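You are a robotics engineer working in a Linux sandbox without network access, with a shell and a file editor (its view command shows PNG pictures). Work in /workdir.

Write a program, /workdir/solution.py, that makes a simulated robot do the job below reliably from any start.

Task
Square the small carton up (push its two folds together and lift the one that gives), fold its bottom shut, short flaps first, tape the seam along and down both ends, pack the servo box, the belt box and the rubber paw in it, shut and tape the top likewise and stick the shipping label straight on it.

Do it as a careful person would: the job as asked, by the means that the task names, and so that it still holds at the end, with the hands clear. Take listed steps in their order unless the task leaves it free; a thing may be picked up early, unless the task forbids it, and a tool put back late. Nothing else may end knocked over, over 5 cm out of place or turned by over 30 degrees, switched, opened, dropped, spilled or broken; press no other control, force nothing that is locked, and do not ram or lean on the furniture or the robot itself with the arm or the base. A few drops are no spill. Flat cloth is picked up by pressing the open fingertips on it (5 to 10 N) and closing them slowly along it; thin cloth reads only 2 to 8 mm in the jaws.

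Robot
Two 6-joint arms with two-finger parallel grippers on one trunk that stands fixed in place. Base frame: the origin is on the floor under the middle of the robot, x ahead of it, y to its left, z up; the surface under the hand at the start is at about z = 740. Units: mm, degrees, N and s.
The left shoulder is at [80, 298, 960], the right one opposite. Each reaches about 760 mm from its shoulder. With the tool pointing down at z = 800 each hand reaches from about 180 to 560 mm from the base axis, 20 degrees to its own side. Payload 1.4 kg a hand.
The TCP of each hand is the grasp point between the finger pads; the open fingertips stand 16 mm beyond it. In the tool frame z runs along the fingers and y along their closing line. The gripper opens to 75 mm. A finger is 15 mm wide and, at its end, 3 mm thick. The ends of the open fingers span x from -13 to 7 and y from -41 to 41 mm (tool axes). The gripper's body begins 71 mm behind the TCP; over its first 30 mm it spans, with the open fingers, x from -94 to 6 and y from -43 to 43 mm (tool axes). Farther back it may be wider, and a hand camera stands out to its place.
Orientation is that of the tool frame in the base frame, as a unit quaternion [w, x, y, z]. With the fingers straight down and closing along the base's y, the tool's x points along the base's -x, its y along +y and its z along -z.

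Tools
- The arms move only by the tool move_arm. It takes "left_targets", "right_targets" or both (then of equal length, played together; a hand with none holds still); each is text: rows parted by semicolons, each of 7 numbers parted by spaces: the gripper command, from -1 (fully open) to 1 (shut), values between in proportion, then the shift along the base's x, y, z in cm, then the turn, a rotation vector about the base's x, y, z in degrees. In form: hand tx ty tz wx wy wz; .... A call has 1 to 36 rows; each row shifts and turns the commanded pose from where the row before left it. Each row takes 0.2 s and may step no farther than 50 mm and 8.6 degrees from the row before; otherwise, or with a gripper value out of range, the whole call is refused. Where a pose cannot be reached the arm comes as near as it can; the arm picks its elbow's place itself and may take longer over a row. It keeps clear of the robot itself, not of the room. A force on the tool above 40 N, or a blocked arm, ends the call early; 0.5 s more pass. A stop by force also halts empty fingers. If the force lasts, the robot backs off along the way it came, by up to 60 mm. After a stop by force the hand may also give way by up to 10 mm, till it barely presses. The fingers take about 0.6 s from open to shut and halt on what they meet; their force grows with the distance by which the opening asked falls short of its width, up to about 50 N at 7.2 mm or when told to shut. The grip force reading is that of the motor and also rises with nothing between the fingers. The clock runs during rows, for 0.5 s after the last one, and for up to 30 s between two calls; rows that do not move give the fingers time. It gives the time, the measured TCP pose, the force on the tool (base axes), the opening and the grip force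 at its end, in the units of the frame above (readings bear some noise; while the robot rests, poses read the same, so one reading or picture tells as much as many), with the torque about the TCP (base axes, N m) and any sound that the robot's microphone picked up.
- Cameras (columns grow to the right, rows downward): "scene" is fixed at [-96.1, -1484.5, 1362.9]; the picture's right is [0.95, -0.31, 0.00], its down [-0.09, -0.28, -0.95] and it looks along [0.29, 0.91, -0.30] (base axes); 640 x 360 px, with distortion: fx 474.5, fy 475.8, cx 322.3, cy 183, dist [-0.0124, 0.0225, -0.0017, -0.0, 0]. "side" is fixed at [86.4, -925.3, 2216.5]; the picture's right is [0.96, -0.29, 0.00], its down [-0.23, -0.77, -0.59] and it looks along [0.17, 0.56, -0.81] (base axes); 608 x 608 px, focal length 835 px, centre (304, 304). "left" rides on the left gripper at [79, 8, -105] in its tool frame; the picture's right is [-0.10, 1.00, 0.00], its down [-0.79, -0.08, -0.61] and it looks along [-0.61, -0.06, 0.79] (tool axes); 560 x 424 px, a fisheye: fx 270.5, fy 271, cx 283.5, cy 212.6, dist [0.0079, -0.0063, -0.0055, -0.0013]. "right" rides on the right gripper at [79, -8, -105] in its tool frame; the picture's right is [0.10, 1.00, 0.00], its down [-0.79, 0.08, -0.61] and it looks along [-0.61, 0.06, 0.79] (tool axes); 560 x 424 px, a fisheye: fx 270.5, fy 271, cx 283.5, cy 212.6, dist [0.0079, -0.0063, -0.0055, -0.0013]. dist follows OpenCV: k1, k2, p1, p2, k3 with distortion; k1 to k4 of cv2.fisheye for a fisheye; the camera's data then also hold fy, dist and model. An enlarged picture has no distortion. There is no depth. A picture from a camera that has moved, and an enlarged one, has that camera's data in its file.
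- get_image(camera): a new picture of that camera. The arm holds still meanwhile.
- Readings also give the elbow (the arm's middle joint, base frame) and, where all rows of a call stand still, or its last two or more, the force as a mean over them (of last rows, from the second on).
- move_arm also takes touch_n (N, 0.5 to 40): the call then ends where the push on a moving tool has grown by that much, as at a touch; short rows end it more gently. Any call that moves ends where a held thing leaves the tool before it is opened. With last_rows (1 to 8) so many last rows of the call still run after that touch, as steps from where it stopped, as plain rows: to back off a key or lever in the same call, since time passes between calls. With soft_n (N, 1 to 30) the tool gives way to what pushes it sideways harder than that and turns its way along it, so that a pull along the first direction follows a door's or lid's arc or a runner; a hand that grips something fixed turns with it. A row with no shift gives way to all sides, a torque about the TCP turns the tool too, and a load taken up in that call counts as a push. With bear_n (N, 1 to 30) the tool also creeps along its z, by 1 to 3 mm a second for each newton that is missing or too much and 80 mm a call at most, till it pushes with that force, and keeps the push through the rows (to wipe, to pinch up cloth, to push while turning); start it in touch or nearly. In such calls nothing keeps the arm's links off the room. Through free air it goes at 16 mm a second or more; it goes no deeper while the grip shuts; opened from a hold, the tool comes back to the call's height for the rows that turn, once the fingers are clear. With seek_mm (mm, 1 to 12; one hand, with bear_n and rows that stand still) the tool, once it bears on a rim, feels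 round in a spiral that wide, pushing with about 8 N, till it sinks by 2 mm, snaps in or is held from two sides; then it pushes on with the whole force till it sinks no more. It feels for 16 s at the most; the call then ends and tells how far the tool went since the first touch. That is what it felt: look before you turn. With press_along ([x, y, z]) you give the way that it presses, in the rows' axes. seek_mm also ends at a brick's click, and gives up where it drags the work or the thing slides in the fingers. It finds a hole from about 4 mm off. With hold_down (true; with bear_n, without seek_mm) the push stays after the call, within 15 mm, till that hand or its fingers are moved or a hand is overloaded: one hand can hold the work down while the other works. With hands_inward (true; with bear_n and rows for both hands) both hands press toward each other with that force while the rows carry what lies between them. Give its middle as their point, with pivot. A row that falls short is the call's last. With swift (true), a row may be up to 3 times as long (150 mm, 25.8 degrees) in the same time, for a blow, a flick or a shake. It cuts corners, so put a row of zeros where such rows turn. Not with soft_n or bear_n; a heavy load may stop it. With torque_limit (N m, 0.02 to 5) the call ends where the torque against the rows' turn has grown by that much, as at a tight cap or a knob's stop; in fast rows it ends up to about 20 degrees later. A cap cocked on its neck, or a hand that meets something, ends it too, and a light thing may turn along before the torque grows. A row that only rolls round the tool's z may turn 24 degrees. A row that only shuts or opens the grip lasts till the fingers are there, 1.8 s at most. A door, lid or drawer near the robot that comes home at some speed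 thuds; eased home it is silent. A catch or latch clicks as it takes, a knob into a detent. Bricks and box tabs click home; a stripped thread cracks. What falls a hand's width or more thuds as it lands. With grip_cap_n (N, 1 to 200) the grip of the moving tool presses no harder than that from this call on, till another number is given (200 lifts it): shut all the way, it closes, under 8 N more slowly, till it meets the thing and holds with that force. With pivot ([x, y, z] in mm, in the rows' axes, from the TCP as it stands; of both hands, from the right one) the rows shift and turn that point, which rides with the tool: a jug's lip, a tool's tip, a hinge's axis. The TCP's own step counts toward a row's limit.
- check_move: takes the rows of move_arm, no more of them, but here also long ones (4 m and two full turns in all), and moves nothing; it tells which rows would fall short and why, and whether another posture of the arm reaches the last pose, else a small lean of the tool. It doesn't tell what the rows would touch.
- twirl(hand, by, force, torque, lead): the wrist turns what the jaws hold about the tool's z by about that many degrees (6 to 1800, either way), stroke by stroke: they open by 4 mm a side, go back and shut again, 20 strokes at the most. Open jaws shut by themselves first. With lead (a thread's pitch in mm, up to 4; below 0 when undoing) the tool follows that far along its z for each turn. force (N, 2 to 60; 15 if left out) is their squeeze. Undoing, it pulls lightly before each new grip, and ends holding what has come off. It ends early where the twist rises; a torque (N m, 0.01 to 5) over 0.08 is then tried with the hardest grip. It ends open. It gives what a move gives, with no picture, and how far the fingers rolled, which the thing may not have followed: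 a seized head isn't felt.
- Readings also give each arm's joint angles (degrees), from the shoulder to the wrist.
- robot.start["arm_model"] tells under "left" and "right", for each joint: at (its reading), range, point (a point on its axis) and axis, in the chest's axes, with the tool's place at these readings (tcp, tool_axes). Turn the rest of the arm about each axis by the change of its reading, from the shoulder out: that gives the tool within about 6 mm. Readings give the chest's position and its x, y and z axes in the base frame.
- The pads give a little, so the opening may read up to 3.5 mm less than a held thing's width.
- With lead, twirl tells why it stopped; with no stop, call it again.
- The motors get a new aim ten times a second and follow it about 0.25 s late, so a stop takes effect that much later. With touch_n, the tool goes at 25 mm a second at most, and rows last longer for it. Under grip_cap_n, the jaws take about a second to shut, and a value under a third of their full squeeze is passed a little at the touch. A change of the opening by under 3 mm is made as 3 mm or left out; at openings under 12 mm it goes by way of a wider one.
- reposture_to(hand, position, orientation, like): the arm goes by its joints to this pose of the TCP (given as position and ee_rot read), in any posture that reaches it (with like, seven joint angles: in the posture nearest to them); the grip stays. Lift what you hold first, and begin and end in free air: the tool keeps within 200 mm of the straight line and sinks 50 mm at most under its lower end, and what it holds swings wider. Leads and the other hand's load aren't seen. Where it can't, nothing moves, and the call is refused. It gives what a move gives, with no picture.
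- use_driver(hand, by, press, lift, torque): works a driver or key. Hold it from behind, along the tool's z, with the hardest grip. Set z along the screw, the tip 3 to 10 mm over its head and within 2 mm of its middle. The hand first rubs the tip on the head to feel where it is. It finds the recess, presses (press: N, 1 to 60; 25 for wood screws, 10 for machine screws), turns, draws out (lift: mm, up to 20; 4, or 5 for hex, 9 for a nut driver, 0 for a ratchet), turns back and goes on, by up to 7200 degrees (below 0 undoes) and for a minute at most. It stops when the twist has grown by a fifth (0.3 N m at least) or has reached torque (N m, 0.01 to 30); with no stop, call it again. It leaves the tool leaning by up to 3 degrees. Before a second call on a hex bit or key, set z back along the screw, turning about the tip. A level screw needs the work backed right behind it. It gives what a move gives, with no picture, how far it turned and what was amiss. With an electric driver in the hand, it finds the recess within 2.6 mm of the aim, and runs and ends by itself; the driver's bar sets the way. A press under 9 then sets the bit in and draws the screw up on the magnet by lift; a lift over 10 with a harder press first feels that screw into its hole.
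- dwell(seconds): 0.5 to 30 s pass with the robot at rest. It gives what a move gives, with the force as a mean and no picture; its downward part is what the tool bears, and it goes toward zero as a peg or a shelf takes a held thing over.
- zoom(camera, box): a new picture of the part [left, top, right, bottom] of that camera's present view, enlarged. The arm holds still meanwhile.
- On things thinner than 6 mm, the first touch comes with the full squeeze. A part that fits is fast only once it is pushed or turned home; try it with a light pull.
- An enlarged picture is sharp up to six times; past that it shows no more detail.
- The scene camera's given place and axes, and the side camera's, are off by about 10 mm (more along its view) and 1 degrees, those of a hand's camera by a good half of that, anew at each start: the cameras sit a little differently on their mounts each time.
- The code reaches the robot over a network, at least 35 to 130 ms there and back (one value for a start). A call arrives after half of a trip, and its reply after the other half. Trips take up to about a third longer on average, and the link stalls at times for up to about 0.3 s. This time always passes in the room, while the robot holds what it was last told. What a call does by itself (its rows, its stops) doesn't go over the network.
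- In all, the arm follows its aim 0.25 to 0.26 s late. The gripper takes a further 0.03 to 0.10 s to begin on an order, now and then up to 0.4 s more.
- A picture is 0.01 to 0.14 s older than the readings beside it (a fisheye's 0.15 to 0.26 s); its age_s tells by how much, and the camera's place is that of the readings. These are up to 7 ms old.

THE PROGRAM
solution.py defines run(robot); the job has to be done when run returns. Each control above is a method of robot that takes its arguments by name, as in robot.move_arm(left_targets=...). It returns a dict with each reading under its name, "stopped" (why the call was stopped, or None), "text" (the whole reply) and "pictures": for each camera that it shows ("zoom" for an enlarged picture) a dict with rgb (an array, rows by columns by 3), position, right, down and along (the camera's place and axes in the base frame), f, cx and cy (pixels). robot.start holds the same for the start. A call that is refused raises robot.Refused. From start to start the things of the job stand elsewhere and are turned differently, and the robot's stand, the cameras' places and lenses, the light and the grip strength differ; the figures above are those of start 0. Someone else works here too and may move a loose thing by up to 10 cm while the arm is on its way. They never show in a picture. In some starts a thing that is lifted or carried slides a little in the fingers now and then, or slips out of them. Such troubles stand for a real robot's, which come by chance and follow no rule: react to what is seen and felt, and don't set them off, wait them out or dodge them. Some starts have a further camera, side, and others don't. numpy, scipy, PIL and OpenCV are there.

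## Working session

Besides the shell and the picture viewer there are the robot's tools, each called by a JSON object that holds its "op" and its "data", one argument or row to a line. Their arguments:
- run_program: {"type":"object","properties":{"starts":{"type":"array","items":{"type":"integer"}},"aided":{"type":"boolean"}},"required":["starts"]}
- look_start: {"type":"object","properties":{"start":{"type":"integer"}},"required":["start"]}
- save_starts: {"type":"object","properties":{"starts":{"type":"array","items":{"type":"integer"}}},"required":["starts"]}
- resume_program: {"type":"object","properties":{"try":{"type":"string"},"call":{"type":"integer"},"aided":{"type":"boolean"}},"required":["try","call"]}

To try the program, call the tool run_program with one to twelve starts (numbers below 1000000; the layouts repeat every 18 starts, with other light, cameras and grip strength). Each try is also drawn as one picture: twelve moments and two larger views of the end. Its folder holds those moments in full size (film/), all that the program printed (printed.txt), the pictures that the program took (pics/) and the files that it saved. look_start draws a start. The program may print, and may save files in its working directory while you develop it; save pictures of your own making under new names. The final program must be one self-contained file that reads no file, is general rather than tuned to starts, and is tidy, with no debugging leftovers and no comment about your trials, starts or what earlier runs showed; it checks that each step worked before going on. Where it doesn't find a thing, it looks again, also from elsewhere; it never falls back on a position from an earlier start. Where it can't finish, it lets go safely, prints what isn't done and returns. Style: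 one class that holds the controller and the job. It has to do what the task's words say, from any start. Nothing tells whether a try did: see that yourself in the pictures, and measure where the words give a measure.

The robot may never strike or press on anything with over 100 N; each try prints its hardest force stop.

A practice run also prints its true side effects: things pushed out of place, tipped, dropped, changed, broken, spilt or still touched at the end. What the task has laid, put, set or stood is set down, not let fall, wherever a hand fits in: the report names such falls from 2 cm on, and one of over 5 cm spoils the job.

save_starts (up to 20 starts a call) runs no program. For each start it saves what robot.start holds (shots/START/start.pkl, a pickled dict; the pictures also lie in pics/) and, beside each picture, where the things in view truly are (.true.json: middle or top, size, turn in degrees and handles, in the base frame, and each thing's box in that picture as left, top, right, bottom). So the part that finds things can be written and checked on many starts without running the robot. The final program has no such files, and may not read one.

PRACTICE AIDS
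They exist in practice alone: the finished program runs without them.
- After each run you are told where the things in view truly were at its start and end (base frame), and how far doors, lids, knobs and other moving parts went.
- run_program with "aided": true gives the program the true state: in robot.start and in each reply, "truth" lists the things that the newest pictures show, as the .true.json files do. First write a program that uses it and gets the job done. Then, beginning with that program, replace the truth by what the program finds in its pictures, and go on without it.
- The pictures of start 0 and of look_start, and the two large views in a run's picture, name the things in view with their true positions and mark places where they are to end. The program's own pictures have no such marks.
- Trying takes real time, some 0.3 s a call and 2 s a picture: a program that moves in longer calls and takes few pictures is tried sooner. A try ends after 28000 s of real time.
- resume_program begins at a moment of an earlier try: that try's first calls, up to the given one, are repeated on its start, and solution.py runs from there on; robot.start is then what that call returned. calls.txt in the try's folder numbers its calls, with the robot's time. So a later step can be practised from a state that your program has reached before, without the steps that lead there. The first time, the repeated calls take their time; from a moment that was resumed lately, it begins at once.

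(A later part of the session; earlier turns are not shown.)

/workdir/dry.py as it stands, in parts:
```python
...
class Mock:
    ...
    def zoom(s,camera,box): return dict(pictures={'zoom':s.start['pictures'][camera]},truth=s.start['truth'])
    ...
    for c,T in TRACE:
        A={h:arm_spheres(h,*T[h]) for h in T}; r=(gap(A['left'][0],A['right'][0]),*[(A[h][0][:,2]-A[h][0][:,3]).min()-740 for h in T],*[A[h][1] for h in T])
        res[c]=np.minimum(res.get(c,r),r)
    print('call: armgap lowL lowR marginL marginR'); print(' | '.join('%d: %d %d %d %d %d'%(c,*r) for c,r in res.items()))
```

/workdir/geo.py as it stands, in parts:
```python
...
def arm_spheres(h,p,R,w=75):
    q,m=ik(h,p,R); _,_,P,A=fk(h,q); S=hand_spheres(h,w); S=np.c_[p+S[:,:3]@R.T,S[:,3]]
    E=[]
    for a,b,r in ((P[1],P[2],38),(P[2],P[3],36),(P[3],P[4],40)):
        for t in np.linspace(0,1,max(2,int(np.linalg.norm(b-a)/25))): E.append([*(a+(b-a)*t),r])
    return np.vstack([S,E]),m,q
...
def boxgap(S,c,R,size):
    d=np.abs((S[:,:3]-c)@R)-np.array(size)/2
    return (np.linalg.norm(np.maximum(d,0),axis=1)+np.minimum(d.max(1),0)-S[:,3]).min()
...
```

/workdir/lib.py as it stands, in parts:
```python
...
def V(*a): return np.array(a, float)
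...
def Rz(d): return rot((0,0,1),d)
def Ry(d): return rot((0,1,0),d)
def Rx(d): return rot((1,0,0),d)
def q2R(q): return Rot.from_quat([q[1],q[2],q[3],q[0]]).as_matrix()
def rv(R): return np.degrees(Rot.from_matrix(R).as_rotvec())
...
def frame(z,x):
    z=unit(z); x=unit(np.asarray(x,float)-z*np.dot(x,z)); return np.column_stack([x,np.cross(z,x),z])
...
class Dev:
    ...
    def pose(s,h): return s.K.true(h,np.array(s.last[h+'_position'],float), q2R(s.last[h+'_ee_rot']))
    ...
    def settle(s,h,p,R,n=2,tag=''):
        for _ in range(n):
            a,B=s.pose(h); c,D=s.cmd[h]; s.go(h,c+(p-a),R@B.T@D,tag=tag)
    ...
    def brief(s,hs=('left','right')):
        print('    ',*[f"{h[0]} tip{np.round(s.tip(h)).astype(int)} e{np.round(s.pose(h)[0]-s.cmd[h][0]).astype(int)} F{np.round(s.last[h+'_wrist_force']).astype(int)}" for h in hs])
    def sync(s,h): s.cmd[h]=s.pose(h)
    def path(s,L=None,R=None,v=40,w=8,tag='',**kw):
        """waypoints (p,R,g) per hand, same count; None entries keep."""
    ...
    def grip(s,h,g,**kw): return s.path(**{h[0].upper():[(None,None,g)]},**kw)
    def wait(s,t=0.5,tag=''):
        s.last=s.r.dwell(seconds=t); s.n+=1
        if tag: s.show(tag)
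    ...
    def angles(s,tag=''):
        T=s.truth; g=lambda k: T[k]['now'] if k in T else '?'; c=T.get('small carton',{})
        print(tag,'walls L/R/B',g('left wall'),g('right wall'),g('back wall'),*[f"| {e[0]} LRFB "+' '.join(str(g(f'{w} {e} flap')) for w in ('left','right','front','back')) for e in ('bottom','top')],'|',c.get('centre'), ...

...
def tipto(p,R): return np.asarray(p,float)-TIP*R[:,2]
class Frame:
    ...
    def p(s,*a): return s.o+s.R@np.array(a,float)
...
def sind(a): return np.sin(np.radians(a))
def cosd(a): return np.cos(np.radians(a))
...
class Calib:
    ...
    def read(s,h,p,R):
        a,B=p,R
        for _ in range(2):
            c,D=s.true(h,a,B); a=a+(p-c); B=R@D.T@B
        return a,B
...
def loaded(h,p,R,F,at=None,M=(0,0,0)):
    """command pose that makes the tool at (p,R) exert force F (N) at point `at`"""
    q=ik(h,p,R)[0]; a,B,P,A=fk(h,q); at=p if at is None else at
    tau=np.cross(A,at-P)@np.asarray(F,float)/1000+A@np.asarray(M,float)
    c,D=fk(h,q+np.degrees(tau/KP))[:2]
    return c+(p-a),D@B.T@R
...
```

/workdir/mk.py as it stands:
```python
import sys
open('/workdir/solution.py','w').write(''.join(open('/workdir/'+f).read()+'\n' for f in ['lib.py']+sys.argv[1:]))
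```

View /workdir/v/a.png

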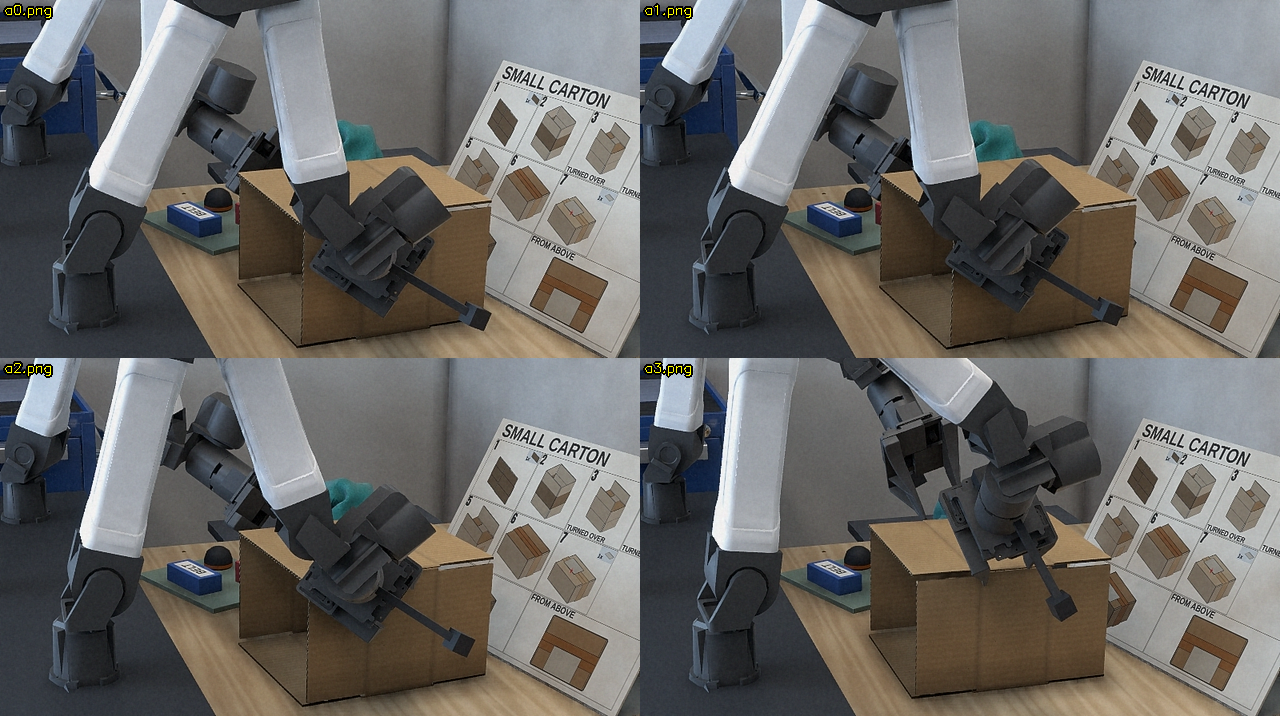

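```bash
cd /workdir; cat > e.py <<'E'
def TF(h,g,psi,s=-1):
    sg=1 if h=='right' else -1
    z=V(0,sg*cosd(g),-sind(g)); x=s*V(0,sg*sind(g),cosd(g)); return Ry(-psi)@frame(z,x)
def run(robot):
    d=Dev(robot)
    t=d.truth['small carton']; C=Frame((t['centre'][0]-2,t['centre'][1],740),t['yaw'])
    def look(n,w=120):
        d.zoom('scene',[330-w,175-w*0.56,330+w,175+w*0.56],n); d.angles(n); d.brief()
    l=d.pose('left')[1]; r=d.pose('right')[1]
    d.path(L=[(tipto(C.p(10,-112,45),l),l),(tipto(C.p(10,-150,70),l),l),(tipto(C.p(-30,-170,235),l),l)],R=[(C.p(60,-45,230),r),(C.p(150,-45,230),r),(C.p(200,-45,230),r)],v=25); d.sync('left'); d.sync('right')
    def both(c,yaw,psi,gap=0,F=0,g=35):
        W={}
        for h,sg in (('left',-1),('right',1)):
            R=Rz(yaw)@TF(h,g,psi); n=Rz(yaw)@V(0,sg,0); P=np.array(c)-n*(114+gap)
            W[h]=(*loaded(h,tipto(P,R),R,n*F,P),-0.4)
        return W
    def seq(*Ws,j=False,**kw): (d.jpath if j else d.path)(L=[W['left'] for W in Ws],R=[W['right'] for W in Ws],**kw)
    c=C.p(0,0,72); yaw=t['yaw']+90
    seq(both(c+V(-20,0,130),yaw,15,40,g=55),j=True); seq(both(c+V(0,0,50),yaw,35,30,g=40),both(c,yaw,50,20))
    for F in (7,10,13):
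        seq(both(c,yaw,50,0,F),v=8); d.brief()
        seq(both(c+V(0,0,30),yaw,50,0,F),v=6); look(f'a{F}')
        if d.truth['small carton']['centre'][2]>750: break
        seq(both(c+V(0,0,30),yaw,50,15),both(c,yaw,50,15),v=15)
    else: return
    F+=1
    e=V(400,-50,895)
    seq(*[both(e,0,psi,0,F) for psi in (35,25,15)],v=10,w=4); look('b3')
    seq(*[both(e,0,psi,0,F) for psi in (5,-5,-15)],both(e-V(0,0,15),0,-26,0,F),v=10,w=4); look('b4')
    seq(both(V(400,-50,855),0,-26,0,F),v=5); look('b5')
    seq(both(V(400,-50,858),0,-26,25,0),v=8); seq(both(V(400,-50,900),0,10,70,0,50)); look('b6')
E
python3 mk.py e.py; python3 dry.py 0 021_start0/d.pkl
```

```text
dry ok, t=25
```

{"op": "resume_program", "data": {
  "try": "021_start0",
  "call": 50,
  "aided": true
}}

```text
start 0: the program ran to its end; ended at 134 s after 23 calls; force stops 0; side effects: none; picture: runs/026_start0/film.png
truly, at the start (base frame, mm): small carton middle [419.0, -71.0, 742.0], turned -84.0 degrees; servo box middle [389.0, 236.0, 764.0], turned 114.0 degrees; small carton inside top [377.0, -75.0, 818.0], turned -84.0 degrees; belt box middle [294.0, 255.0, 761.0], turned 109.0 degrees; rubber paw middle [350.0, 333.0, 764.0], turned -69.0 degrees; shipping label middle [541.0, 209.0, 815.0], turned -98.0 degrees; order board middle [335.0, 271.0, 744.0], turned 111.0 degrees; small carton left bottom flap middle [334.0, -45.0, 748.0], turned to 0.0 degrees (shut 90.0, open 0.0); small carton front bottom flap middle [333.0, -80.0, 742.0], turned to 0.0 degrees (shut 90.0, open 0.0); small carton left wall middle [416.0, -36.0, 748.0], turned to 2.0 degrees (shut 90.0, open 0.0); small carton back bottom flap middle [348.0, -229.0, 751.0], turned to 0.0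 degrees (shut 90.0, open 0.0); label feeder middle [567.0, 205.0, 777.0], turned -98.0 degrees; small carton right bottom flap middle [356.0, -264.0, 744.0], turned to -0.0 degrees (shut 90.0, open 0.0); small carton back wall middle [434.0, -221.0, 751.0], turned to 178.0 degrees (shut 90.0, open 0.0); small carton left top flap middle [498.0, -28.0, 748.0], turned to 0.0 degrees (shut 90.0, open 0.0); small carton front top flap middle [505.0, -63.0, 742.0], turned to 0.0 degrees (shut 90.0, open 0.0)
truly, at the end (base frame, mm): small carton middle [412.0, 24.0, 742.0], turned -88.0 degrees; servo box middle [389.0, 236.0, 764.0], turned 114.0 degrees; small carton inside top [369.0, 22.0, 818.0], turned -88.0 degrees; belt box middle [294.0, 255.0, 761.0], turned 109.0 degrees; rubber paw middle [350.0, 333.0, 764.0], turned -69.0 degrees; shipping label middle [541.0, 209.0, 815.0], turned -98.0 degrees; small carton left wall middle [407.0, 134.0, 819.0], turned to 89.1 degrees (shut 90.0, open 0.0); small carton back wall middle [412.0, 21.0, 895.0], turned to 90.9 degrees (shut 90.0, open 0.0); small carton left bottom flap middle [325.0, 131.0, 819.0], turned to -0.4 degrees (shut 90.0, open 0.0); small carton left top flap middle [490.0, 136.0, 819.0], turned to 1.5 degrees (shut 90.0, open 0.0); small carton back bottom flap middle [325.0, 18.0, 896.0], turned to -0.8 degrees (shut 90.0, open 0.0); small carton back top flap middle [498.0, 25.0, 895.0], turned to 0.1 degrees (shut 90.0, open 0.0); small carton right wall middle [416.0, -89.0, 819.0], turned to 89.1 degrees (shut 90.0, open 0.0); small carton right bottom flap middle [334.0, -92.0, 818.0], turned to 1.4 degrees (shut 90.0, open 0.0); small carton right top flap middle [498.0, -86.0, 818.0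], turned to -0.0 degrees (shut 90.0, open 0.0); small carton front bottom flap middle [325.0, 20.0, 742.0], turned to 1.0 degrees (shut 90.0, open 0.0)
truly, parts that move: small carton left bottom flap turns from 90 (shut) to 0 (open) degrees: 0 at the start, -0.4 to 0.3 on the way, -0.4 at the end; small carton front bottom flap turns from 90 (shut) to 0 (open) degrees: 0 at the start, -0.1 to 1.1 on the way, 1 at the end; small carton left wall turns from 90 (shut) to 0 (open) degrees: 2 at the start, 2 to 91.4 on the way, 89.1 at the end; small carton back bottom flap turns from 90 (shut) to 0 (open) degrees: 0 at the start, -0.8 to 0 on the way, -0.8 at the end; small carton right bottom flap turns from 90 (shut) to 0 (open) degrees: -0 at the start, -0 to 3.5 on the way, 1.4 at the end; small carton back wall turns from 90 (shut) to 0 (open) degrees: 178 at the start, 88.6 to 178 on the way, 90.9 at the end; small carton left top flap turns from 90 (shut) to 0 (open) degrees: 0 at the start, 0 to 1.5 on the way, 1.5 at the end; small carton front top flap turns from 90 (shut) to 0 (open) degrees: 0 at the start, 0 to 0.6 on the way, 0.6 at the end
     l tip[420  43 821] e[  4  24 -10] F[-2  8  2] r tip[ 446 -185  815] e[ 18 -26  -2] F[ 0 -7  0]
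a7 walls L/R/B 87.5 87.5 92.5 | b LRFB 0.3 1.5 0.0 -0.6 | t LRFB 0.0 -0.0 ? 0.1 | [437.0, -69.0, 743.0] -83.0 0 call 6
     l tip[421  44 843] e[  6  24 -17] F[ 0  7 -2] r tip[ 441 -185  837] e[ 13 -26 -10] F[ 2 -7 -3]
     l tip[419  42 821] e[  8  33 -17] F[-2 13  2] r tip[ 447 -184  816] e[ 25 -35  -4] F[  1 -11   2]
a10 walls L/R/B 87.6 87.6 92.4 | b LRFB 0.3 1.5 0.0 -0.6 | t LRFB 0.0 -0.0 ? 0.1 | [435.0, -70.0, 743.0] -83.0 0 call 10
     l tip[419  42 843] e[  8  33 -25] F[-1 10 -4] r tip[ 443 -185  837] e[ 22 -35 -12] F[  2 -10  -2]
     l tip[418  39 825] e[ 11  41 -22] F[-3 12  1] r tip[ 446 -184  817] e[ 31 -43  -5] F[  2 -12   2]
a13 walls L/R/B 72.0 71.9 108.1 | b LRFB 0.3 3.5 0.6 -0.6 | t LRFB 0.0 -0.0 ? 0.1 | [439.0, -67.0, 769.0] -82.0 14 call 14
     l tip[418  37 848] e[ 12  39 -28] F[-1 10 -3] r tip[ 441 -180  844] e[ 26 -39  -9] F[ 2 -8  0]
b3 walls L/R/B 74.4 74.4 105.6 | b LRFB -0.4 1.4 1.1 -0.8 | t LRFB 0.0 -0.0 ? 0.1 | [412.0, 23.0, 742.0] -88.0 0 call 16
     l tip[386  18 934] e[ 0 -2  7] F[-1  1 -1] r tip[ 384 -127  916] e[ 0 -5 -2] F[-4  1  0]
b4 walls L/R/B 75.1 75.1 104.9 | b LRFB -0.4 1.4 1.1 -0.8 | t LRFB 0.0 -0.0 ? 0.1 | [412.0, 23.0, 742.0] -88.0 0 call 18
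     l tip[394  20 913] e[-1 -2  9] F[-4  0  0] r tip[ 400 -124  903] e[ 0 -3  2] F[-4  2  1]
b5 walls L/R/B 74.8 74.8 105.2 | b LRFB -0.4 1.4 1.0 -0.8 | t LRFB 0.0 -0.0 ? 0.1 | [412.0, 24.0, 742.0] -88.0 0 call 20
     l tip[397  17 903] e[ 1 -5 23] F[-2 -1  4] r tip[ 403 -122  901] e[ 3 -1 24] F[ 0 -4  8]
b6 walls L/R/B 89.3 89.3 90.7 | b LRFB -0.4 1.4 1.0 -0.8 | t LRFB 1.5 -0.0 ? 0.1 | [412.0, 24.0, 742.0] -88.0 0 call 23
     l tip[401 130 905] e[ 1 -4  4] F[4 0 1] r tip[ 401 -234  896] e[ 1  0 -4] F[4 0 0]
```

```bash
cd /workdir
cat > t.py <<'E'
exec(open('geo.py').read())
def pose(c,phi,th,e,pp=V(-111.5,-106,-8)):
    B=Rz(phi)@Rx(-th); c=V(c[0],c[1],740+121*sind(th)+78.5*cosd(th))
    return c+B@pp,B@frame(V(0,cosd(e),-sind(e)),V(0,-1,0)),c,B
for e in (20,30,40):
  for c in ((434,-68),(400,-50),(400,0)):
    print('e',e,c)
    for phi in (-85,-60,-45,-20,0):
        o=[]
        for th in (0,15,30,45,60,75,90):
            p,R,cc,B=pose(c,phi,th,e); S,m,q=arm_spheres('left',p,R,4)
            o.append('%4d/%3d'%(max(-99,m),boxgap(S,V(30,0,865),np.eye(3),(200,700,70))))
        print('   ',phi,*o)
E
python3 t.py
```

```text
e 20 (434, -68)
    -85   24/  8   39/ 22   53/ 22   32/ 22   12/ 22  -17/ 22  -99/ 22
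    -60  -10/ -4    9/ 15   18/ 22   13/ 22    7/ 22    0/ 22  -10/ 22
    -45  -54/ 10  -15/ 22   -6/ 22    0/ 22    2/ 22    4/ 22    4/ 22
    -20  -99/ 15  -99/ 22  -99/ 22  -99/ 22  -14/ 22    0/ 22    7/ 22
    0  -99/ 16  -99/ 22  -99/ 22  -99/ 22  -99/ 22  -24/ 22  -20/ 22
e 20 (400, -50)
    -85   21/-23   37/  0   52/ 22   34/ 22   16/ 22   -2/ 22  -77/ 22
    -60  -17/-31    3/-18   17/ 22   15/ 22   11/ 22    5/ 22    0/ 22
    -45  -35/-21  -17/ -4   -3/ 22    2/ 22    6/ 22    9/ 22   10/ 22
    -20  -99/ 13  -99/ 22  -99/ 22  -37/ 22  -10/ 22   -2/ 22    6/ 22
    0  -99/ 15  -99/ 22  -99/ 22  -99/ 22  -32/ 22  -27/ 22  -22/ 22
e 20 (400, 0)
    -85   17/-23   28/  0   45/ 22   37/ 22   19/ 22    1/ 22  -21/ 22
    -60  -15/-31    6/-18   22/ 22   20/ 22   14/ 22    8/ 22    0/ 22
    -45  -33/-21  -15/ -4    0/ 22    9/ 22   10/ 22   11/ 22   10/ 22
    -20  -99/ 13  -99/ 22  -28/ 22  -16/ 22   -6/ 22    3/ 22   13/ 22
    0  -99/ 15  -99/ 22  -99/ 22  -89/ 22  -28/ 22  -22/ 22  -16/ 22
e 30 (434, -68)
    -85   34/ 22   49/ 22   45/ 22   23/ 22    1/ 22  -99/ 22  -99/ 22
    -60    3/ 19   17/ 16   20/ 22   13/ 22    4/ 22   -5/ 22  -20/ 22
    -45  -19/ 22   -4/ 22    2/ 22    4/ 22    4/ 22    4/ 22    2/ 22
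    -20  -99/ 22  -99/ 22  -99/ 22  -43/ 22   -4/ 22    2/ 22    9/ 22
    0  -99/ 22  -99/ 22  -99/ 22  -99/ 22  -27/ 22  -23/ 22  -20/ 22
e 30 (400, -50)
    -85   31/  5   45/  0   45/ 22   26/ 22    7/ 22  -15/ 22  -99/ 22
    -60   -2/ -4   12/-17   21/ 22   16/ 22    9/ 22    2/ 22   -7/ 22
    -45  -23/  3   -8/ -3    3/ 22    8/ 22    9/ 22    9/ 22    8/ 22
    -20  -99/ 22  -99/ 22  -69/ 22  -14/ 22   -6/ 22    0/ 22    8/ 22
    0  -99/ 22  -99/ 22  -99/ 22  -99/ 22  -30/ 22  -25/ 22  -22/ 22
e 30 (400, 0)
    -85   21/  5   34/  0   48/ 22   28/ 22   10/ 22   -9/ 22  -86/ 22
    -60    0/ -4   16/-17   26/ 22   19/ 22   12/ 22    3/ 22   -6/ 22
    -45  -21/  3   -5/ -3    7/ 22   13/ 22   12/ 22   10/ 22    7/ 22
    -20  -99/ 22  -30/ 22  -20/ 22  -11/ 22   -2/ 22    6/ 22   16/ 22
    0  -99/ 22  -99/ 22  -99/ 22  -31/ 22  -26/ 22  -20/ 22  -15/ 22
e 40 (434, -68)
    -85   44/ 22   58/ 22   36/ 22   14/ 22  -13/ 22  -99/ 22  -99/ 22
    -60   13/ 16   23/ 22   20/ 22   11/ 22    1/ 22  -11/ 22  -50/ 22
    -45   -9/ 22    2/ 22    8/ 22    8/ 22    6/ 22    4/ 22    0/ 22
    -20  -99/ 22  -99/ 22  -70/ 22   -8/ 22   -1/ 22    4/ 22   11/ 22
    0  -99/ 22  -99/ 22  -99/ 22  -99/ 22  -25/ 22  -22/ 22  -21/ 22
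e 40 (400, -50)
    -85   37/  1   50/  8   37/ 22   18/ 22   -2/ 22  -54/ 22  -99/ 22
    -60    7/ -5   19/ -5   22/ 22   15/ 22    7/ 22   -2/ 22  -14/ 22
    -45  -13/  0    0/  3    9/ 22   12/ 22   11/ 22   10/ 22    6/ 22
    -20  -99/ 22  -87/ 22  -18/ 22  -10/ 22   -3/ 22    3/ 22   10/ 22
    0  -99/ 22  -99/ 22  -99/ 22  -32/ 22  -28/ 22  -25/ 22  -23/ 22
e 40 (400, 0)
    -85   25/  1   40/  8   40/ 22   20/ 22    0/ 22  -22/ 22  -99/ 22
    -60   11/ -5   23/ -5   27/ 22   18/ 22    8/ 22   -1/ 22  -13/ 22
    -45  -10/  0    2/  3   13/ 22   16/ 22   13/ 22    9/ 22    3/ 22
    -20  -33/ 22  -24/ 22  -15/ 22   -7/ 22    1/ 22   10/ 22   20/ 22
    0  -99/ 22  -99/ 22  -34/ 22  -29/ 22  -23/ 22  -19/ 22  -15/ 22
```

```bash
cd /workdir; cat > e.py <<'E'
def run(robot):
    d=Dev(robot)
    t=d.truth['small carton']; C=Frame((t['centre'][0]-2,t['centre'][1],740),t['yaw'])
    def look(n,w=120):
        d.zoom('scene',[330-w,165-w*0.56,330+w,165+w*0.56],n); d.angles(n); d.brief(('left',))
    l=d.pose('left')[1]; r=d.pose('right')[1]
    d.path(L=[(tipto(C.p(10,-112,45),l),l),(tipto(C.p(10,-150,70),l),l),(tipto(C.p(-30,-170,235),l),l)],R=[(C.p(60,-45,230),r),(C.p(150,-45,230),r),(C.p(250,-100,230),r)],v=25); d.sync('left'); d.sync('right')
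    e=32; pp=V(-111,-104,-5)
    def pose(c,phi,th,back=0,up=0):
        B=Rz(phi)@Rx(-th); c=V(c[0],c[1],740+121*sind(th)+78.5*cosd(th)+up); R=B@frame(V(0,cosd(e),-sind(e)),V(0,-1,0))
        return c+B@pp-back*R[:,2],R
    c=C.o[:2]; phi=t['yaw']
    p,R=pose(c,phi,0,45)
    d.path(L=[(C.p(-111,-170,200),C.R@frame(V(0,cosd(50),-sind(50)),V(0,-1,0)),0),(p,R,0)],tag='pre'); d.settle('left',p,R,1)
    off=d.cmd['left'][0]-p
    def go(*W,**kw): d.path(L=[(w[0]+off,w[1]) for w in W],**kw)
    go(pose(c,phi,0),v=12,tag='in'); d.grip('left',1,tag='grip'); look('a0')
    go(pose((420,-50),phi,15),v=10,w=4); look('a1')
    go(pose((400,-20),-80,45),v=10,w=4); look('a2')
    go(pose((400,0),-65,65),v=10,w=4); look('a3')
    go(pose((400,0),-45,90),v=10,w=4); look('a4')
    d.wait(1); f0=np.array(d.last['left_mean force'])
    go(pose((400,0),-45,90,0,20),v=5); look('a5'); d.wait(1); print(f0,d.last['left_mean force'])
    go(pose((400,0),-45,90),v=5); d.grip('left',0.2); go(pose((400,0),-45,90,40),v=10); look('a6')
E
python3 mk.py e.py; python3 dry.py 0 021_start0/d.pkl -g
```

```text
DRY FAIL RuntimeError('unreachable  left row 2/4 p=[329.2  86.2 990.4] q=[19.3 28.6 77.9 88.7 61.5 60.4] m=-0.7')
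   359 go(pose((400,0),-45,90),v=5); d.grip('left',0.2); go(pose((400,0),-45,90,40),v=10); look('a6')
   351 def go(*W,**kw): d.path(L=[(w[0]+off,w[1]) for w in W],**kw)
   92 if m<-0.5: raise RuntimeError(f'unreachable {tag} {h} row {j}/{N} p={p} q={q} m={m:.1f}')
call: armgap lowL lowR marginL marginR
0: 45 15 177 11 2 | 1: 146 71 182 15 2 | 2: 260 71 182 35 2 | 3: 263 47 182 35 2 | 4: 276 47 182 38 2 | 5: 280 63 182 40 2 | 6: 296 123 182 26 2 | 7: 324 182 182 8 2 | 8: 342 182 182 7 2 | 9: 345 182 182 3 2 | 10: 345 182 182 4 2 | 11: 334 182 182 7 2
```

```bash
cd /workdir; sed -i "s/; d.grip('left',0.2); go(pose((400,0),-45,90,40),v=10); look('a6')/; look('a6')/" e.py; python3 mk.py e.py; python3 dry.py 0 021_start0/d.pkl
```

```text
dry ok, t=22
```

{"op": "resume_program", "data": {
  "try": "021_start0",
  "call": 50,
  "aided": true
}}

```text
start 0: the program crashed; ended at 113 s after 12 calls; force stops 0; side effects: none; picture: runs/027_start0/film.png
truly, at the start (base frame, mm): small carton middle [419.0, -71.0, 742.0], turned -84.0 degrees; servo box middle [389.0, 236.0, 764.0], turned 114.0 degrees; small carton inside top [377.0, -75.0, 818.0], turned -84.0 degrees; belt box middle [294.0, 255.0, 761.0], turned 109.0 degrees; rubber paw middle [350.0, 333.0, 764.0], turned -69.0 degrees; shipping label middle [541.0, 209.0, 815.0], turned -98.0 degrees; order board middle [335.0, 271.0, 744.0], turned 111.0 degrees; small carton left bottom flap middle [334.0, -45.0, 748.0], turned to 0.0 degrees (shut 90.0, open 0.0); small carton front bottom flap middle [333.0, -80.0, 742.0], turned to 0.0 degrees (shut 90.0, open 0.0); small carton left wall middle [416.0, -36.0, 748.0], turned to 2.0 degrees (shut 90.0, open 0.0); small carton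 back bottom flap middle [348.0, -229.0, 751.0], turned to 0.0 degrees (shut 90.0, open 0.0); label feeder middle [567.0, 205.0, 777.0], turned -98.0 degrees; small carton right bottom flap middle [356.0, -264.0, 744.0], turned to -0.0 degrees (shut 90.0, open 0.0); small carton back wall middle [434.0, -221.0, 751.0], turned to 178.0 degrees (shut 90.0, open 0.0); small carton left top flap middle [498.0, -28.0, 748.0], turned to 0.0 degrees (shut 90.0, open 0.0); small carton front top flap middle [505.0, -63.0, 742.0], turned to 0.0 degrees (shut 90.0, open 0.0)
truly, at the end (base frame, mm): small carton middle [434.0, -67.0, 742.0], turned -85.0 degrees; servo box middle [389.0, 236.0, 764.0], turned 114.0 degrees; small carton inside top [392.0, -70.0, 819.0], turned -85.0 degrees; belt box middle [294.0, 255.0, 761.0], turned 109.0 degrees; rubber paw middle [350.0, 333.0, 764.0], turned -69.0 degrees; shipping label middle [541.0, 209.0, 815.0], turned -98.0 degrees; small carton back bottom flap middle [348.0, -79.0, 896.0], turned to -0.6 degrees (shut 90.0, open 0.0); small carton left bottom flap middle [343.0, 35.0, 819.0], turned to 0.3 degrees (shut 90.0, open 0.0); small carton right bottom flap middle [361.0, -187.0, 818.0], turned to 1.3 degrees (shut 90.0, open 0.0); small carton right wall middle [443.0, -181.0, 819.0], turned to 87.7 degrees (shut 90.0, open 0.0); small carton back wall middle [434.0, -73.0, 895.0], turned to 92.3 degrees (shut 90.0, open 0.0); small carton left wall middle [425.0, 42.0, 819.0], turned to 87.7 degrees (shut 90.0, open 0.0); small carton right top flap middle [525.0, -175.0, 818.0], turned to -0.0 degrees (shut 90.0, open 0.0); red tape gun middle [402.0, -502.0, 769.0], turned 8.0 degrees; small carton left top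 flap middle [507.0, 48.0, 819.0], turned to 0.0 degrees (shut 90.0, open 0.0); small carton back top flap middle [520.0, -66.0, 895.0], turned to 0.1 degrees (shut 90.0, open 0.0)
truly, parts that move: small carton left bottom flap turns from 90 (shut) to 0 (open) degrees: 0 at the start, 0 to 0.3 on the way, 0.3 at the end; small carton front bottom flap turns from 90 (shut) to 0 (open) degrees: 0 at the start, -0.1 to 0 on the way, -0 at the end; small carton left wall turns from 90 (shut) to 0 (open) degrees: 2 at the start, 2 to 88.1 on the way, 87.7 at the end; small carton back bottom flap turns from 90 (shut) to 0 (open) degrees: 0 at the start, -0.6 to 0 on the way, -0.6 at the end; small carton right bottom flap turns from 90 (shut) to 0 (open) degrees: -0 at the start, -0 to 1.3 on the way, 1.3 at the end; small carton back wall turns from 90 (shut) to 0 (open) degrees: 178 at the start, 91.9 to 178 on the way, 92.3 at the end; small carton left top flap turns from 90 (shut) to 0 (open) degrees: 0 at the start, 0 to 0 on the way, 0 at the end; small carton front top flap turns from 90 (shut) to 0 (open) degrees: 0 at the start, 0 to 0 on the way, 0 at the end
pre t=103.1 | l p[273.7  24.  872. ] e[-7.  -6.2 34.7] er[-1.5  3.7 -0. ] F[0.6 0.2 1.9] w38.1 STOP left hand out of reach, approached as far as the arm can: row 15 (row 15: the arm would meet the robot's body; short by 28.0 mm and 5.0 degrees)
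 t=104.0 | l p[273.7  24.1 872. ] e[-7.  -6.1 34.7] er[-1.4  3.7  0. ] F[-0.4 -0.3  1.2] w38.1 STOP left hand out of reach, approached as far as the arm can: row 1 (row 1: the arm would meet the robot's body; short by 36.0 mm and 4.0 degrees)
in t=104.9 | l p[274.2  24.7 871.1] e[-37.5  -2.7  22.9] er[-1.5  3.7  0. ] F[ 0.5 -0.7  1.2] w38.1 STOP left hand out of reach, approached as far as the arm can: row 1 (row 1: the arm would meet the robot's body; short by 10.0 mm and 1.0 degrees)
grip t=105.9 | l p[274.   24.8 871.1] e[-0.2  0.1  0. ] er[-0. -0. -0.] F[-0.3  0.3  1.3] w0.0
a0 walls L/R/B 87.7 87.7 92.3 | b LRFB 0.3 1.3 -0.0 -0.6 | t LRFB 0.0 -0.0 ? 0.1 | [434.0, -67.0, 742.0] -85.0 0 call 6
     l tip[287  26 862] e[0 0 0] F[0 0 1]
a1 walls L/R/B 87.7 87.7 92.3 | b LRFB 0.3 1.3 -0.0 -0.6 | t LRFB 0.0 -0.0 ? 0.1 | [434.0, -67.0, 742.0] -85.0 0 call 8
     l tip[312  52 885] e[-1  5 -8] F[-1  0 -2]
a2 walls L/R/B 87.7 87.7 92.3 | b LRFB 0.3 1.3 -0.0 -0.6 | t LRFB 0.0 -0.0 ? 0.1 | [434.0, -67.0, 742.0] -85.0 0 call 10
     l tip[301  75 968] e[ 0  4 -2] F[-3  3 -2]
a3 walls L/R/B 87.7 87.7 92.3 | b LRFB 0.3 1.3 -0.0 -0.6 | t LRFB 0.0 -0.0 ? 0.1 | [434.0, -67.0, 742.0] -85.0 0 call 12
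     l tip[300  79 991] e[ 0  5 -2] F[-3  1  0]
Traceback (most recent call last):
  File "solution.py", line 356, in run
    go(pose((400,0),-45,90),v=10,w=4); look('a4')
    ~~^^^^^^^^^^^^^^^^^^^^^^^^^^^^^^^
  File "solution.py", line 351, in go
    def go(*W,**kw): d.path(L=[(w[0]+off,w[1]) for w in W],**kw)
                     ~~~~~~^^^^^^^^^^^^^^^^^^^^^^^^^^^^^^^^^^^^^
  File "solution.py", line 92, in path
    if m<-0.5: raise RuntimeError(f'unreachable {tag} {h} row {j}/{N} p={p} q={q} m={m:.1f}')
               ^^^^^^^^^^^^^^^^^^^^^^^^^^^^^^^^^^^^^^^^^^^^^^^^^^^^^^^^^^^^^^^^^^^^^^^^^^^^^^
RuntimeError: unreachable  left row 0/8 p=[ 303.3   73.4 1008.4] q=[32.  21.8 74.4 88.5 81.1 59.1] m=-0.5
```

```bash
cd /workdir
python3 - <<'E'
s=open('dry.py').read()
s=s.replace("*[A[h][1] for h in T])","*[A[h][1] for h in T],min(boxgap(A[h][0][:-26],V(17,0,865),np.eye(3),(200,700,70)) for h in T))")
s=s.replace("marginL marginR'","marginL marginR beam'").replace("'%d: %d %d %d %d %d'","'%d: %d %d %d %d %d %d'")
open('dry.py','w').write(s)
s=open('e.py').read()
s=s.replace("(C.p(-111,-170,200),C.R@frame(V(0,cosd(50),-sind(50)),V(0,-1,0)),0)","(p+V(10,0,140),R,0),(p+V(0,0,100),R,0)")
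s=s.replace("C.p(-30,-170,235)","C.p(-30,-155,235)").replace("C.p(10,-150,70)","C.p(10,-135,70)")
s=s.replace("(400,0),-65,65","(390,10),-62,65").replace("(400,0),-45,90","(390,10),-42,90")
open('e.py','w').write(s)
E
python3 mk.py e.py; python3 dry.py 0 021_start0/d.pkl -g
```

```text
dry ok, t=23
call: armgap lowL lowR marginL marginR beam
0: 45 15 177 12 2 91 | 1: 155 71 182 17 2 59 | 2: 260 71 182 35 2 59 | 3: 263 47 182 35 2 65 | 4: 276 47 182 38 2 87 | 5: 280 63 182 40 2 93 | 6: 296 123 182 26 2 130 | 7: 325 182 182 10 2 183 | 8: 341 182 182 10 2 184 | 9: 352 182 182 7 2 192 | 10: 352 182 182 8 2 191
```

```bash
cd /workdir; sed -i "s/A\[h\]\[0\]\[:-26\]/A[h][0][:len(hand_spheres(h,0))]/" dry.py; python3 dry.py 0 021_start0/d.pkl -g | cut -c1-200
```

```text
dry ok, t=23
call: armgap lowL lowR marginL marginR beam
0: 45 15 177 12 2 91 | 1: 155 71 182 17 2 6 | 2: 260 71 182 35 2 6 | 3: 263 47 182 35 2 17 | 4: 276 47 182 38 2 50 | 5: 280 63 182 40 2 37 | 6: 296 123 182 26 2 41 | 7: 325 182 182 10 2 159 | 8: 341 1
```

{"op": "resume_program", "data": {
  "try": "021_start0",
  "call": 50,
  "aided": true
}}

```text
start 0: the program crashed; ended at 111 s after 10 calls; force stops 0; side effects: none; picture: runs/028_start0/film.png
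truly, at the start (base frame, mm): small carton middle [419.0, -71.0, 742.0], turned -84.0 degrees; servo box middle [389.0, 236.0, 764.0], turned 114.0 degrees; small carton inside top [377.0, -75.0, 818.0], turned -84.0 degrees; belt box middle [294.0, 255.0, 761.0], turned 109.0 degrees; rubber paw middle [350.0, 333.0, 764.0], turned -69.0 degrees; shipping label middle [541.0, 209.0, 815.0], turned -98.0 degrees; order board middle [335.0, 271.0, 744.0], turned 111.0 degrees; small carton left bottom flap middle [334.0, -45.0, 748.0], turned to 0.0 degrees (shut 90.0, open 0.0); small carton front bottom flap middle [333.0, -80.0, 742.0], turned to 0.0 degrees (shut 90.0, open 0.0); small carton left wall middle [416.0, -36.0, 748.0], turned to 2.0 degrees (shut 90.0, open 0.0); small carton back bottom flap middle [348.0, -229.0, 751.0], turned to 0.0 degrees (shut 90.0, open 0.0); label feeder middle [567.0, 205.0, 777.0], turned -98.0 degrees; small carton right bottom flap middle [356.0, -264.0, 744.0], turned to -0.0 degrees (shut 90.0, open 0.0); small carton back wall middle [434.0, -221.0, 751.0], turned to 178.0 degrees (shut 90.0, open 0.0); small carton left top flap middle [498.0, -28.0, 748.0], turned to 0.0 degrees (shut 90.0, open 0.0); small carton front top flap middle [505.0, -63.0, 742.0], turned to 0.0 degrees (shut 90.0, open 0.0)
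truly, at the end (base frame, mm): small carton middle [434.0, -67.0, 742.0], turned -85.0 degrees; servo box middle [389.0, 236.0, 764.0], turned 114.0 degrees; small carton inside top [392.0, -70.0, 819.0], turned -85.0 degrees; belt box middle [294.0, 255.0, 761.0], turned 109.0 degrees; rubber paw middle [350.0, 333.0, 764.0], turned -69.0 degrees; shipping label middle [541.0, 209.0, 815.0], turned -98.0 degrees; small carton left bottom flap middle [343.0, 35.0, 819.0], turned to 0.3 degrees (shut 90.0, open 0.0); small carton back bottom flap middle [349.0, -80.0, 896.0], turned to -0.6 degrees (shut 90.0, open 0.0); small carton right bottom flap middle [361.0, -187.0, 818.0], turned to 1.3 degrees (shut 90.0, open 0.0); small carton left wall middle [426.0, 42.0, 819.0], turned to 87.6 degrees (shut 90.0, open 0.0); small carton back wall middle [435.0, -73.0, 895.0], turned to 92.4 degrees (shut 90.0, open 0.0); small carton right wall middle [443.0, -181.0, 819.0], turned to 87.6 degrees (shut 90.0, open 0.0); small carton left top flap middle [508.0, 48.0, 819.0], turned to 0.0 degrees (shut 90.0, open 0.0); small carton right top flap middle [525.0, -175.0, 818.0], turned to -0.0 degrees (shut 90.0, open 0.0); small carton back top flap middle [521.0, -66.0, 895.0], turned to 0.1 degrees (shut 90.0, open 0.0); red tape gun middle [402.0, -502.0, 769.0], turned 8.0 degrees
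truly, parts that move: small carton left bottom flap turns from 90 (shut) to 0 (open) degrees: 0 at the start, 0 to 0.3 on the way, 0.3 at the end; small carton front bottom flap turns from 90 (shut) to 0 (open) degrees: 0 at the start, -0.1 to 0 on the way, -0 at the end; small carton left wall turns from 90 (shut) to 0 (open) degrees: 2 at the start, 2 to 88.1 on the way, 87.6 at the end; small carton back bottom flap turns from 90 (shut) to 0 (open) degrees: 0 at the start, -0.6 to 0 on the way, -0.6 at the end; small carton right bottom flap turns from 90 (shut) to 0 (open) degrees: -0 at the start, -0 to 1.3 on the way, 1.3 at the end; small carton back wall turns from 90 (shut) to 0 (open) degrees: 178 at the start, 91.9 to 178 on the way, 92.4 at the end; small carton left top flap turns from 90 (shut) to 0 (open) degrees: 0 at the start, 0 to 0 on the way, 0 at the end; small carton front top flap turns from 90 (shut) to 0 (open) degrees: 0 at the start, 0 to 0 on the way, 0 at the end
pre t=103.3 | l p[280.6  25.8 884.6] e[-0.1 -4.4 47.2] er[-1.1 -0.5  0.1] F[-0.2  0.1  2. ] w38.1 STOP left hand out of reach, approached as far as the arm can: row 16 (row 16: the arm would meet the robot's body; short by 4.0 mm and 0.0 degrees)
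 t=104.1 | l p[280.5  25.4 884.5] e[-0.2 -4.8 47.1] er[-1.1 -0.5  0.1] F[-0.6 -0.3  1.3] w38.1 STOP left hand out of reach, approached as far as the arm can: row 1 (row 1: the arm would meet the robot's body; short by 24.0 mm and 1.0 degrees)
in t=105.0 | l p[280.9  26.2 884. ] e[-37.5  -2.5  23.4] er[-1.2 -0.7  0.2] F[ 0.4 -0.6  1.3] w38.1 STOP left hand out of reach, approached as far as the arm can: row 1 (row 1: the arm would meet the robot's body; short by 10.0 mm and 0.0 degrees)
grip t=106.0 | l p[280.7  25.9 883.3] e[-0.2 -0.3 -0.7] er[-0.  -0.1 -0.2] F[-0.1  1.9  1.8] w0.0
a0 walls L/R/B 87.6 87.6 92.4 | b LRFB 0.3 1.3 -0.0 -0.6 | t LRFB 0.0 -0.0 ? 0.1 | [434.0, -67.0, 742.0] -85.0 0 call 6
     l tip[294  27 875] e[ 0  0 -1] F[0 2 2]
a1 walls L/R/B 87.6 87.6 92.4 | b LRFB 0.3 1.3 -0.0 -0.6 | t LRFB 0.0 -0.0 ? 0.1 | [434.0, -67.0, 742.0] -85.0 0 call 8
     l tip[319  53 895] e[ -1   5 -10] F[-1  0 -2]
a2 walls L/R/B 87.6 87.6 92.4 | b LRFB 0.3 1.3 -0.0 -0.6 | t LRFB 0.0 -0.0 ? 0.1 | [434.0, -67.0, 742.0] -85.0 0 call 10
     l tip[308  76 979] e[ 0  4 -4] F[-3  3 -2]
Traceback (most recent call last):
  File "solution.py", line 355, in run
    go(pose((390,10),-62,65),v=10,w=4); look('a3')
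    ~~^^^^^^^^^^^^^^^^^^^^^^^^^^^^^^^^
  File "solution.py", line 351, in go
    def go(*W,**kw): d.path(L=[(w[0]+off,w[1]) for w in W],**kw)
                     ~~~~~~^^^^^^^^^^^^^^^^^^^^^^^^^^^^^^^^^^^^^
  File "solution.py", line 92, in path
    if m<-0.5: raise RuntimeError(f'unreachable {tag} {h} row {j}/{N} p={p} q={q} m={m:.1f}')
               ^^^^^^^^^^^^^^^^^^^^^^^^^^^^^^^^^^^^^^^^^^^^^^^^^^^^^^^^^^^^^^^^^^^^^^^^^^^^^^
RuntimeError: unreachable  left row 6/7 p=[ 294.8   80.4 1022.1] q=[33.1 18.5 74.9 90.  83.9 60.9] m=-2.0
```

```bash
cd /workdir; cp e.py e_stand.py; cat > e.py <<'E'
import re
def run(robot):
    d=Dev(robot,cal=None); out=[]
    def probe(h,p,R,step,tag):
        a,B=np.array(d.last[h+'_position']),q2R(d.last[h+'_ee_rot'])
        up=V(p[0],p[1],max(p[2],900))
        rows=['1 %.2f %.2f %.2f %.2f %.2f %.2f'%(*((up-a)/10),*rv(R@B.T)),'1 %.2f %.2f %.2f 0 0 0'%(*((p-up)/10),)]+['1 %.2f %.2f %.2f 0 0 0'%(*(step/10),)]*34
        try: t=robot.check_move(**{h+'_targets':';'.join(rows)})['text']
        except Exception as e: t=str(e)
        m=re.search(r'row (\d+) \(([^;)]*)',t)
        if m:
            k=int(m.group(1)); P=p+step*(k-2); out.append((h,P,R,m.group(2),tag,k))
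        else: out.append((h,None,R,t[:80],tag,0))
    E=lambda e,az=0,roll=0: Rz(az)@frame(V(cosd(e),0,-sind(e)),V(-sind(e),0,-cosd(e)))@Rz(roll)
    s=V(-4,0,0)
    for z in (780,820,850,880,910,940,970): probe('left',V(350,0,z),E(32),s,'e32')
    for z in (760,790,820,900): probe('left',V(280,0,z),E(90),s,'down')
    for z in (760,800,850): probe('left',V(230,0,z),E(90,0,90),s,'down90'); probe('left',V(230,0,z),E(90,0,-20),s,'down-20')
    for z in (860,920,960,1000,1100):
        probe('left',V(400,100,z),E(0,0,90),s,'hor90'); probe('left',V(400,100,z),E(0),s,'hor')
    for z in (900,950,1000,1050): probe('right',V(260,50,z),E(0,75,-50),s,'gun'); probe('right',V(300,100,z),E(0,50,-50),s,'gun50')
    for z in (820,960): probe('left',V(270,150,z+50),E(90),V(0,-5,0),'arms')
    pickle.dump((out,d.last),open('probe.pk','wb'))
E
python3 mk.py e.py
```

```text
(no output)
```

{"op": "run_program", "data": {
  "starts": [0],
  "aided": true
}}

```text
start 0: the program ran to its end; ended at 5 s after 37 calls; force stops 0; side effects: none; picture: runs/029_start0/film.png
truly, at the start (base frame, mm): small carton middle [419.0, -71.0, 742.0], turned -84.0 degrees; servo box middle [389.0, 236.0, 764.0], turned 114.0 degrees; small carton inside top [377.0, -75.0, 818.0], turned -84.0 degrees; belt box middle [294.0, 255.0, 761.0], turned 109.0 degrees; rubber paw middle [350.0, 333.0, 764.0], turned -69.0 degrees; shipping label middle [541.0, 209.0, 815.0], turned -98.0 degrees; order board middle [335.0, 271.0, 744.0], turned 111.0 degrees; small carton left bottom flap middle [334.0, -45.0, 748.0], turned to 0.0 degrees (shut 90.0, open 0.0); small carton front bottom flap middle [333.0, -80.0, 742.0], turned to 0.0 degrees (shut 90.0, open 0.0); small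 carton left wall middle [416.0, -36.0, 748.0], turned to 2.0 degrees (shut 90.0, open 0.0); small carton back bottom flap middle [348.0, -229.0, 751.0], turned to 0.0 degrees (shut 90.0, open 0.0); label feeder middle [567.0, 205.0, 777.0], turned -98.0 degrees; small carton right bottom flap middle [356.0, -264.0, 744.0], turned to -0.0 degrees (shut 90.0, open 0.0); small carton back wall middle [434.0, -221.0, 751.0], turned to 178.0 degrees (shut 90.0, open 0.0); small carton left top flap middle [498.0, -28.0, 748.0], turned to 0.0 degrees (shut 90.0, open 0.0); small carton front top flap middle [505.0, -63.0, 742.0], turned to 0.0 degrees (shut 90.0, open 0.0)
truly, at the end (base frame, mm): small carton middle [419.0, -71.0, 742.0], turned -84.0 degrees; servo box middle [389.0, 236.0, 764.0], turned 114.0 degrees; small carton inside top [377.0, -75.0, 818.0], turned -84.0 degrees; belt box middle [294.0, 255.0, 761.0], turned 109.0 degrees; rubber paw middle [350.0, 333.0, 764.0], turned -69.0 degrees; shipping label middle [541.0, 209.0, 815.0], turned -98.0 degrees; order board middle [335.0, 271.0, 744.0], turned 111.0 degrees; small carton left bottom flap middle [334.0, -45.0, 748.0], turned to 0.0 degrees (shut 90.0, open 0.0); small carton front bottom flap middle [333.0, -80.0, 742.0], turned to 0.0 degrees (shut 90.0, open 0.0); small carton left wall middle [416.0, -36.0, 748.0], turned to 2.0 degrees (shut 90.0, open 0.0); small carton back bottom flap middle [348.0, -229.0, 751.0], turned to 0.0 degrees (shut 90.0, open 0.0); label feeder middle [567.0, 205.0, 777.0], turned -98.0 degrees; small carton right bottom flap middle [356.0, -264.0, 744.0], turned to -0.0 degrees (shut 90.0, open 0.0); small carton back wall middle [434.0, -221.0, 751.0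], turned to 178.0 degrees (shut 90.0, open 0.0); small carton left top flap middle [498.0, -28.0, 748.0], turned to 0.0 degrees (shut 90.0, open 0.0); small carton front top flap middle [505.0, -63.0, 742.0], turned to 0.0 degrees (shut 90.0, open 0.0)
truly, parts that move: small carton left bottom flap turns from 90 (shut) to 0 (open) degrees: 0 at the start, 0 to 0 on the way, 0 at the end; small carton front bottom flap turns from 90 (shut) to 0 (open) degrees: 0 at the start, 0 to 0 on the way, 0 at the end; small carton left wall turns from 90 (shut) to 0 (open) degrees: 2 at the start, 2 to 2 on the way, 2 at the end; small carton back bottom flap turns from 90 (shut) to 0 (open) degrees: 0 at the start, 0 to 0 on the way, 0 at the end; small carton right bottom flap turns from 90 (shut) to 0 (open) degrees: -0 at the start, -0 to -0 on the way, -0 at the end; small carton back wall turns from 90 (shut) to 0 (open) degrees: 178 at the start, 178 to 178 on the way, 178 at the end; small carton left top flap turns from 90 (shut) to 0 (open) degrees: 0 at the start, 0 to 0 on the way, 0 at the end; small carton front top flap turns from 90 (shut) to 0 (open) degrees: 0 at the start, 0 to 0 on the way, 0 at the end
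```

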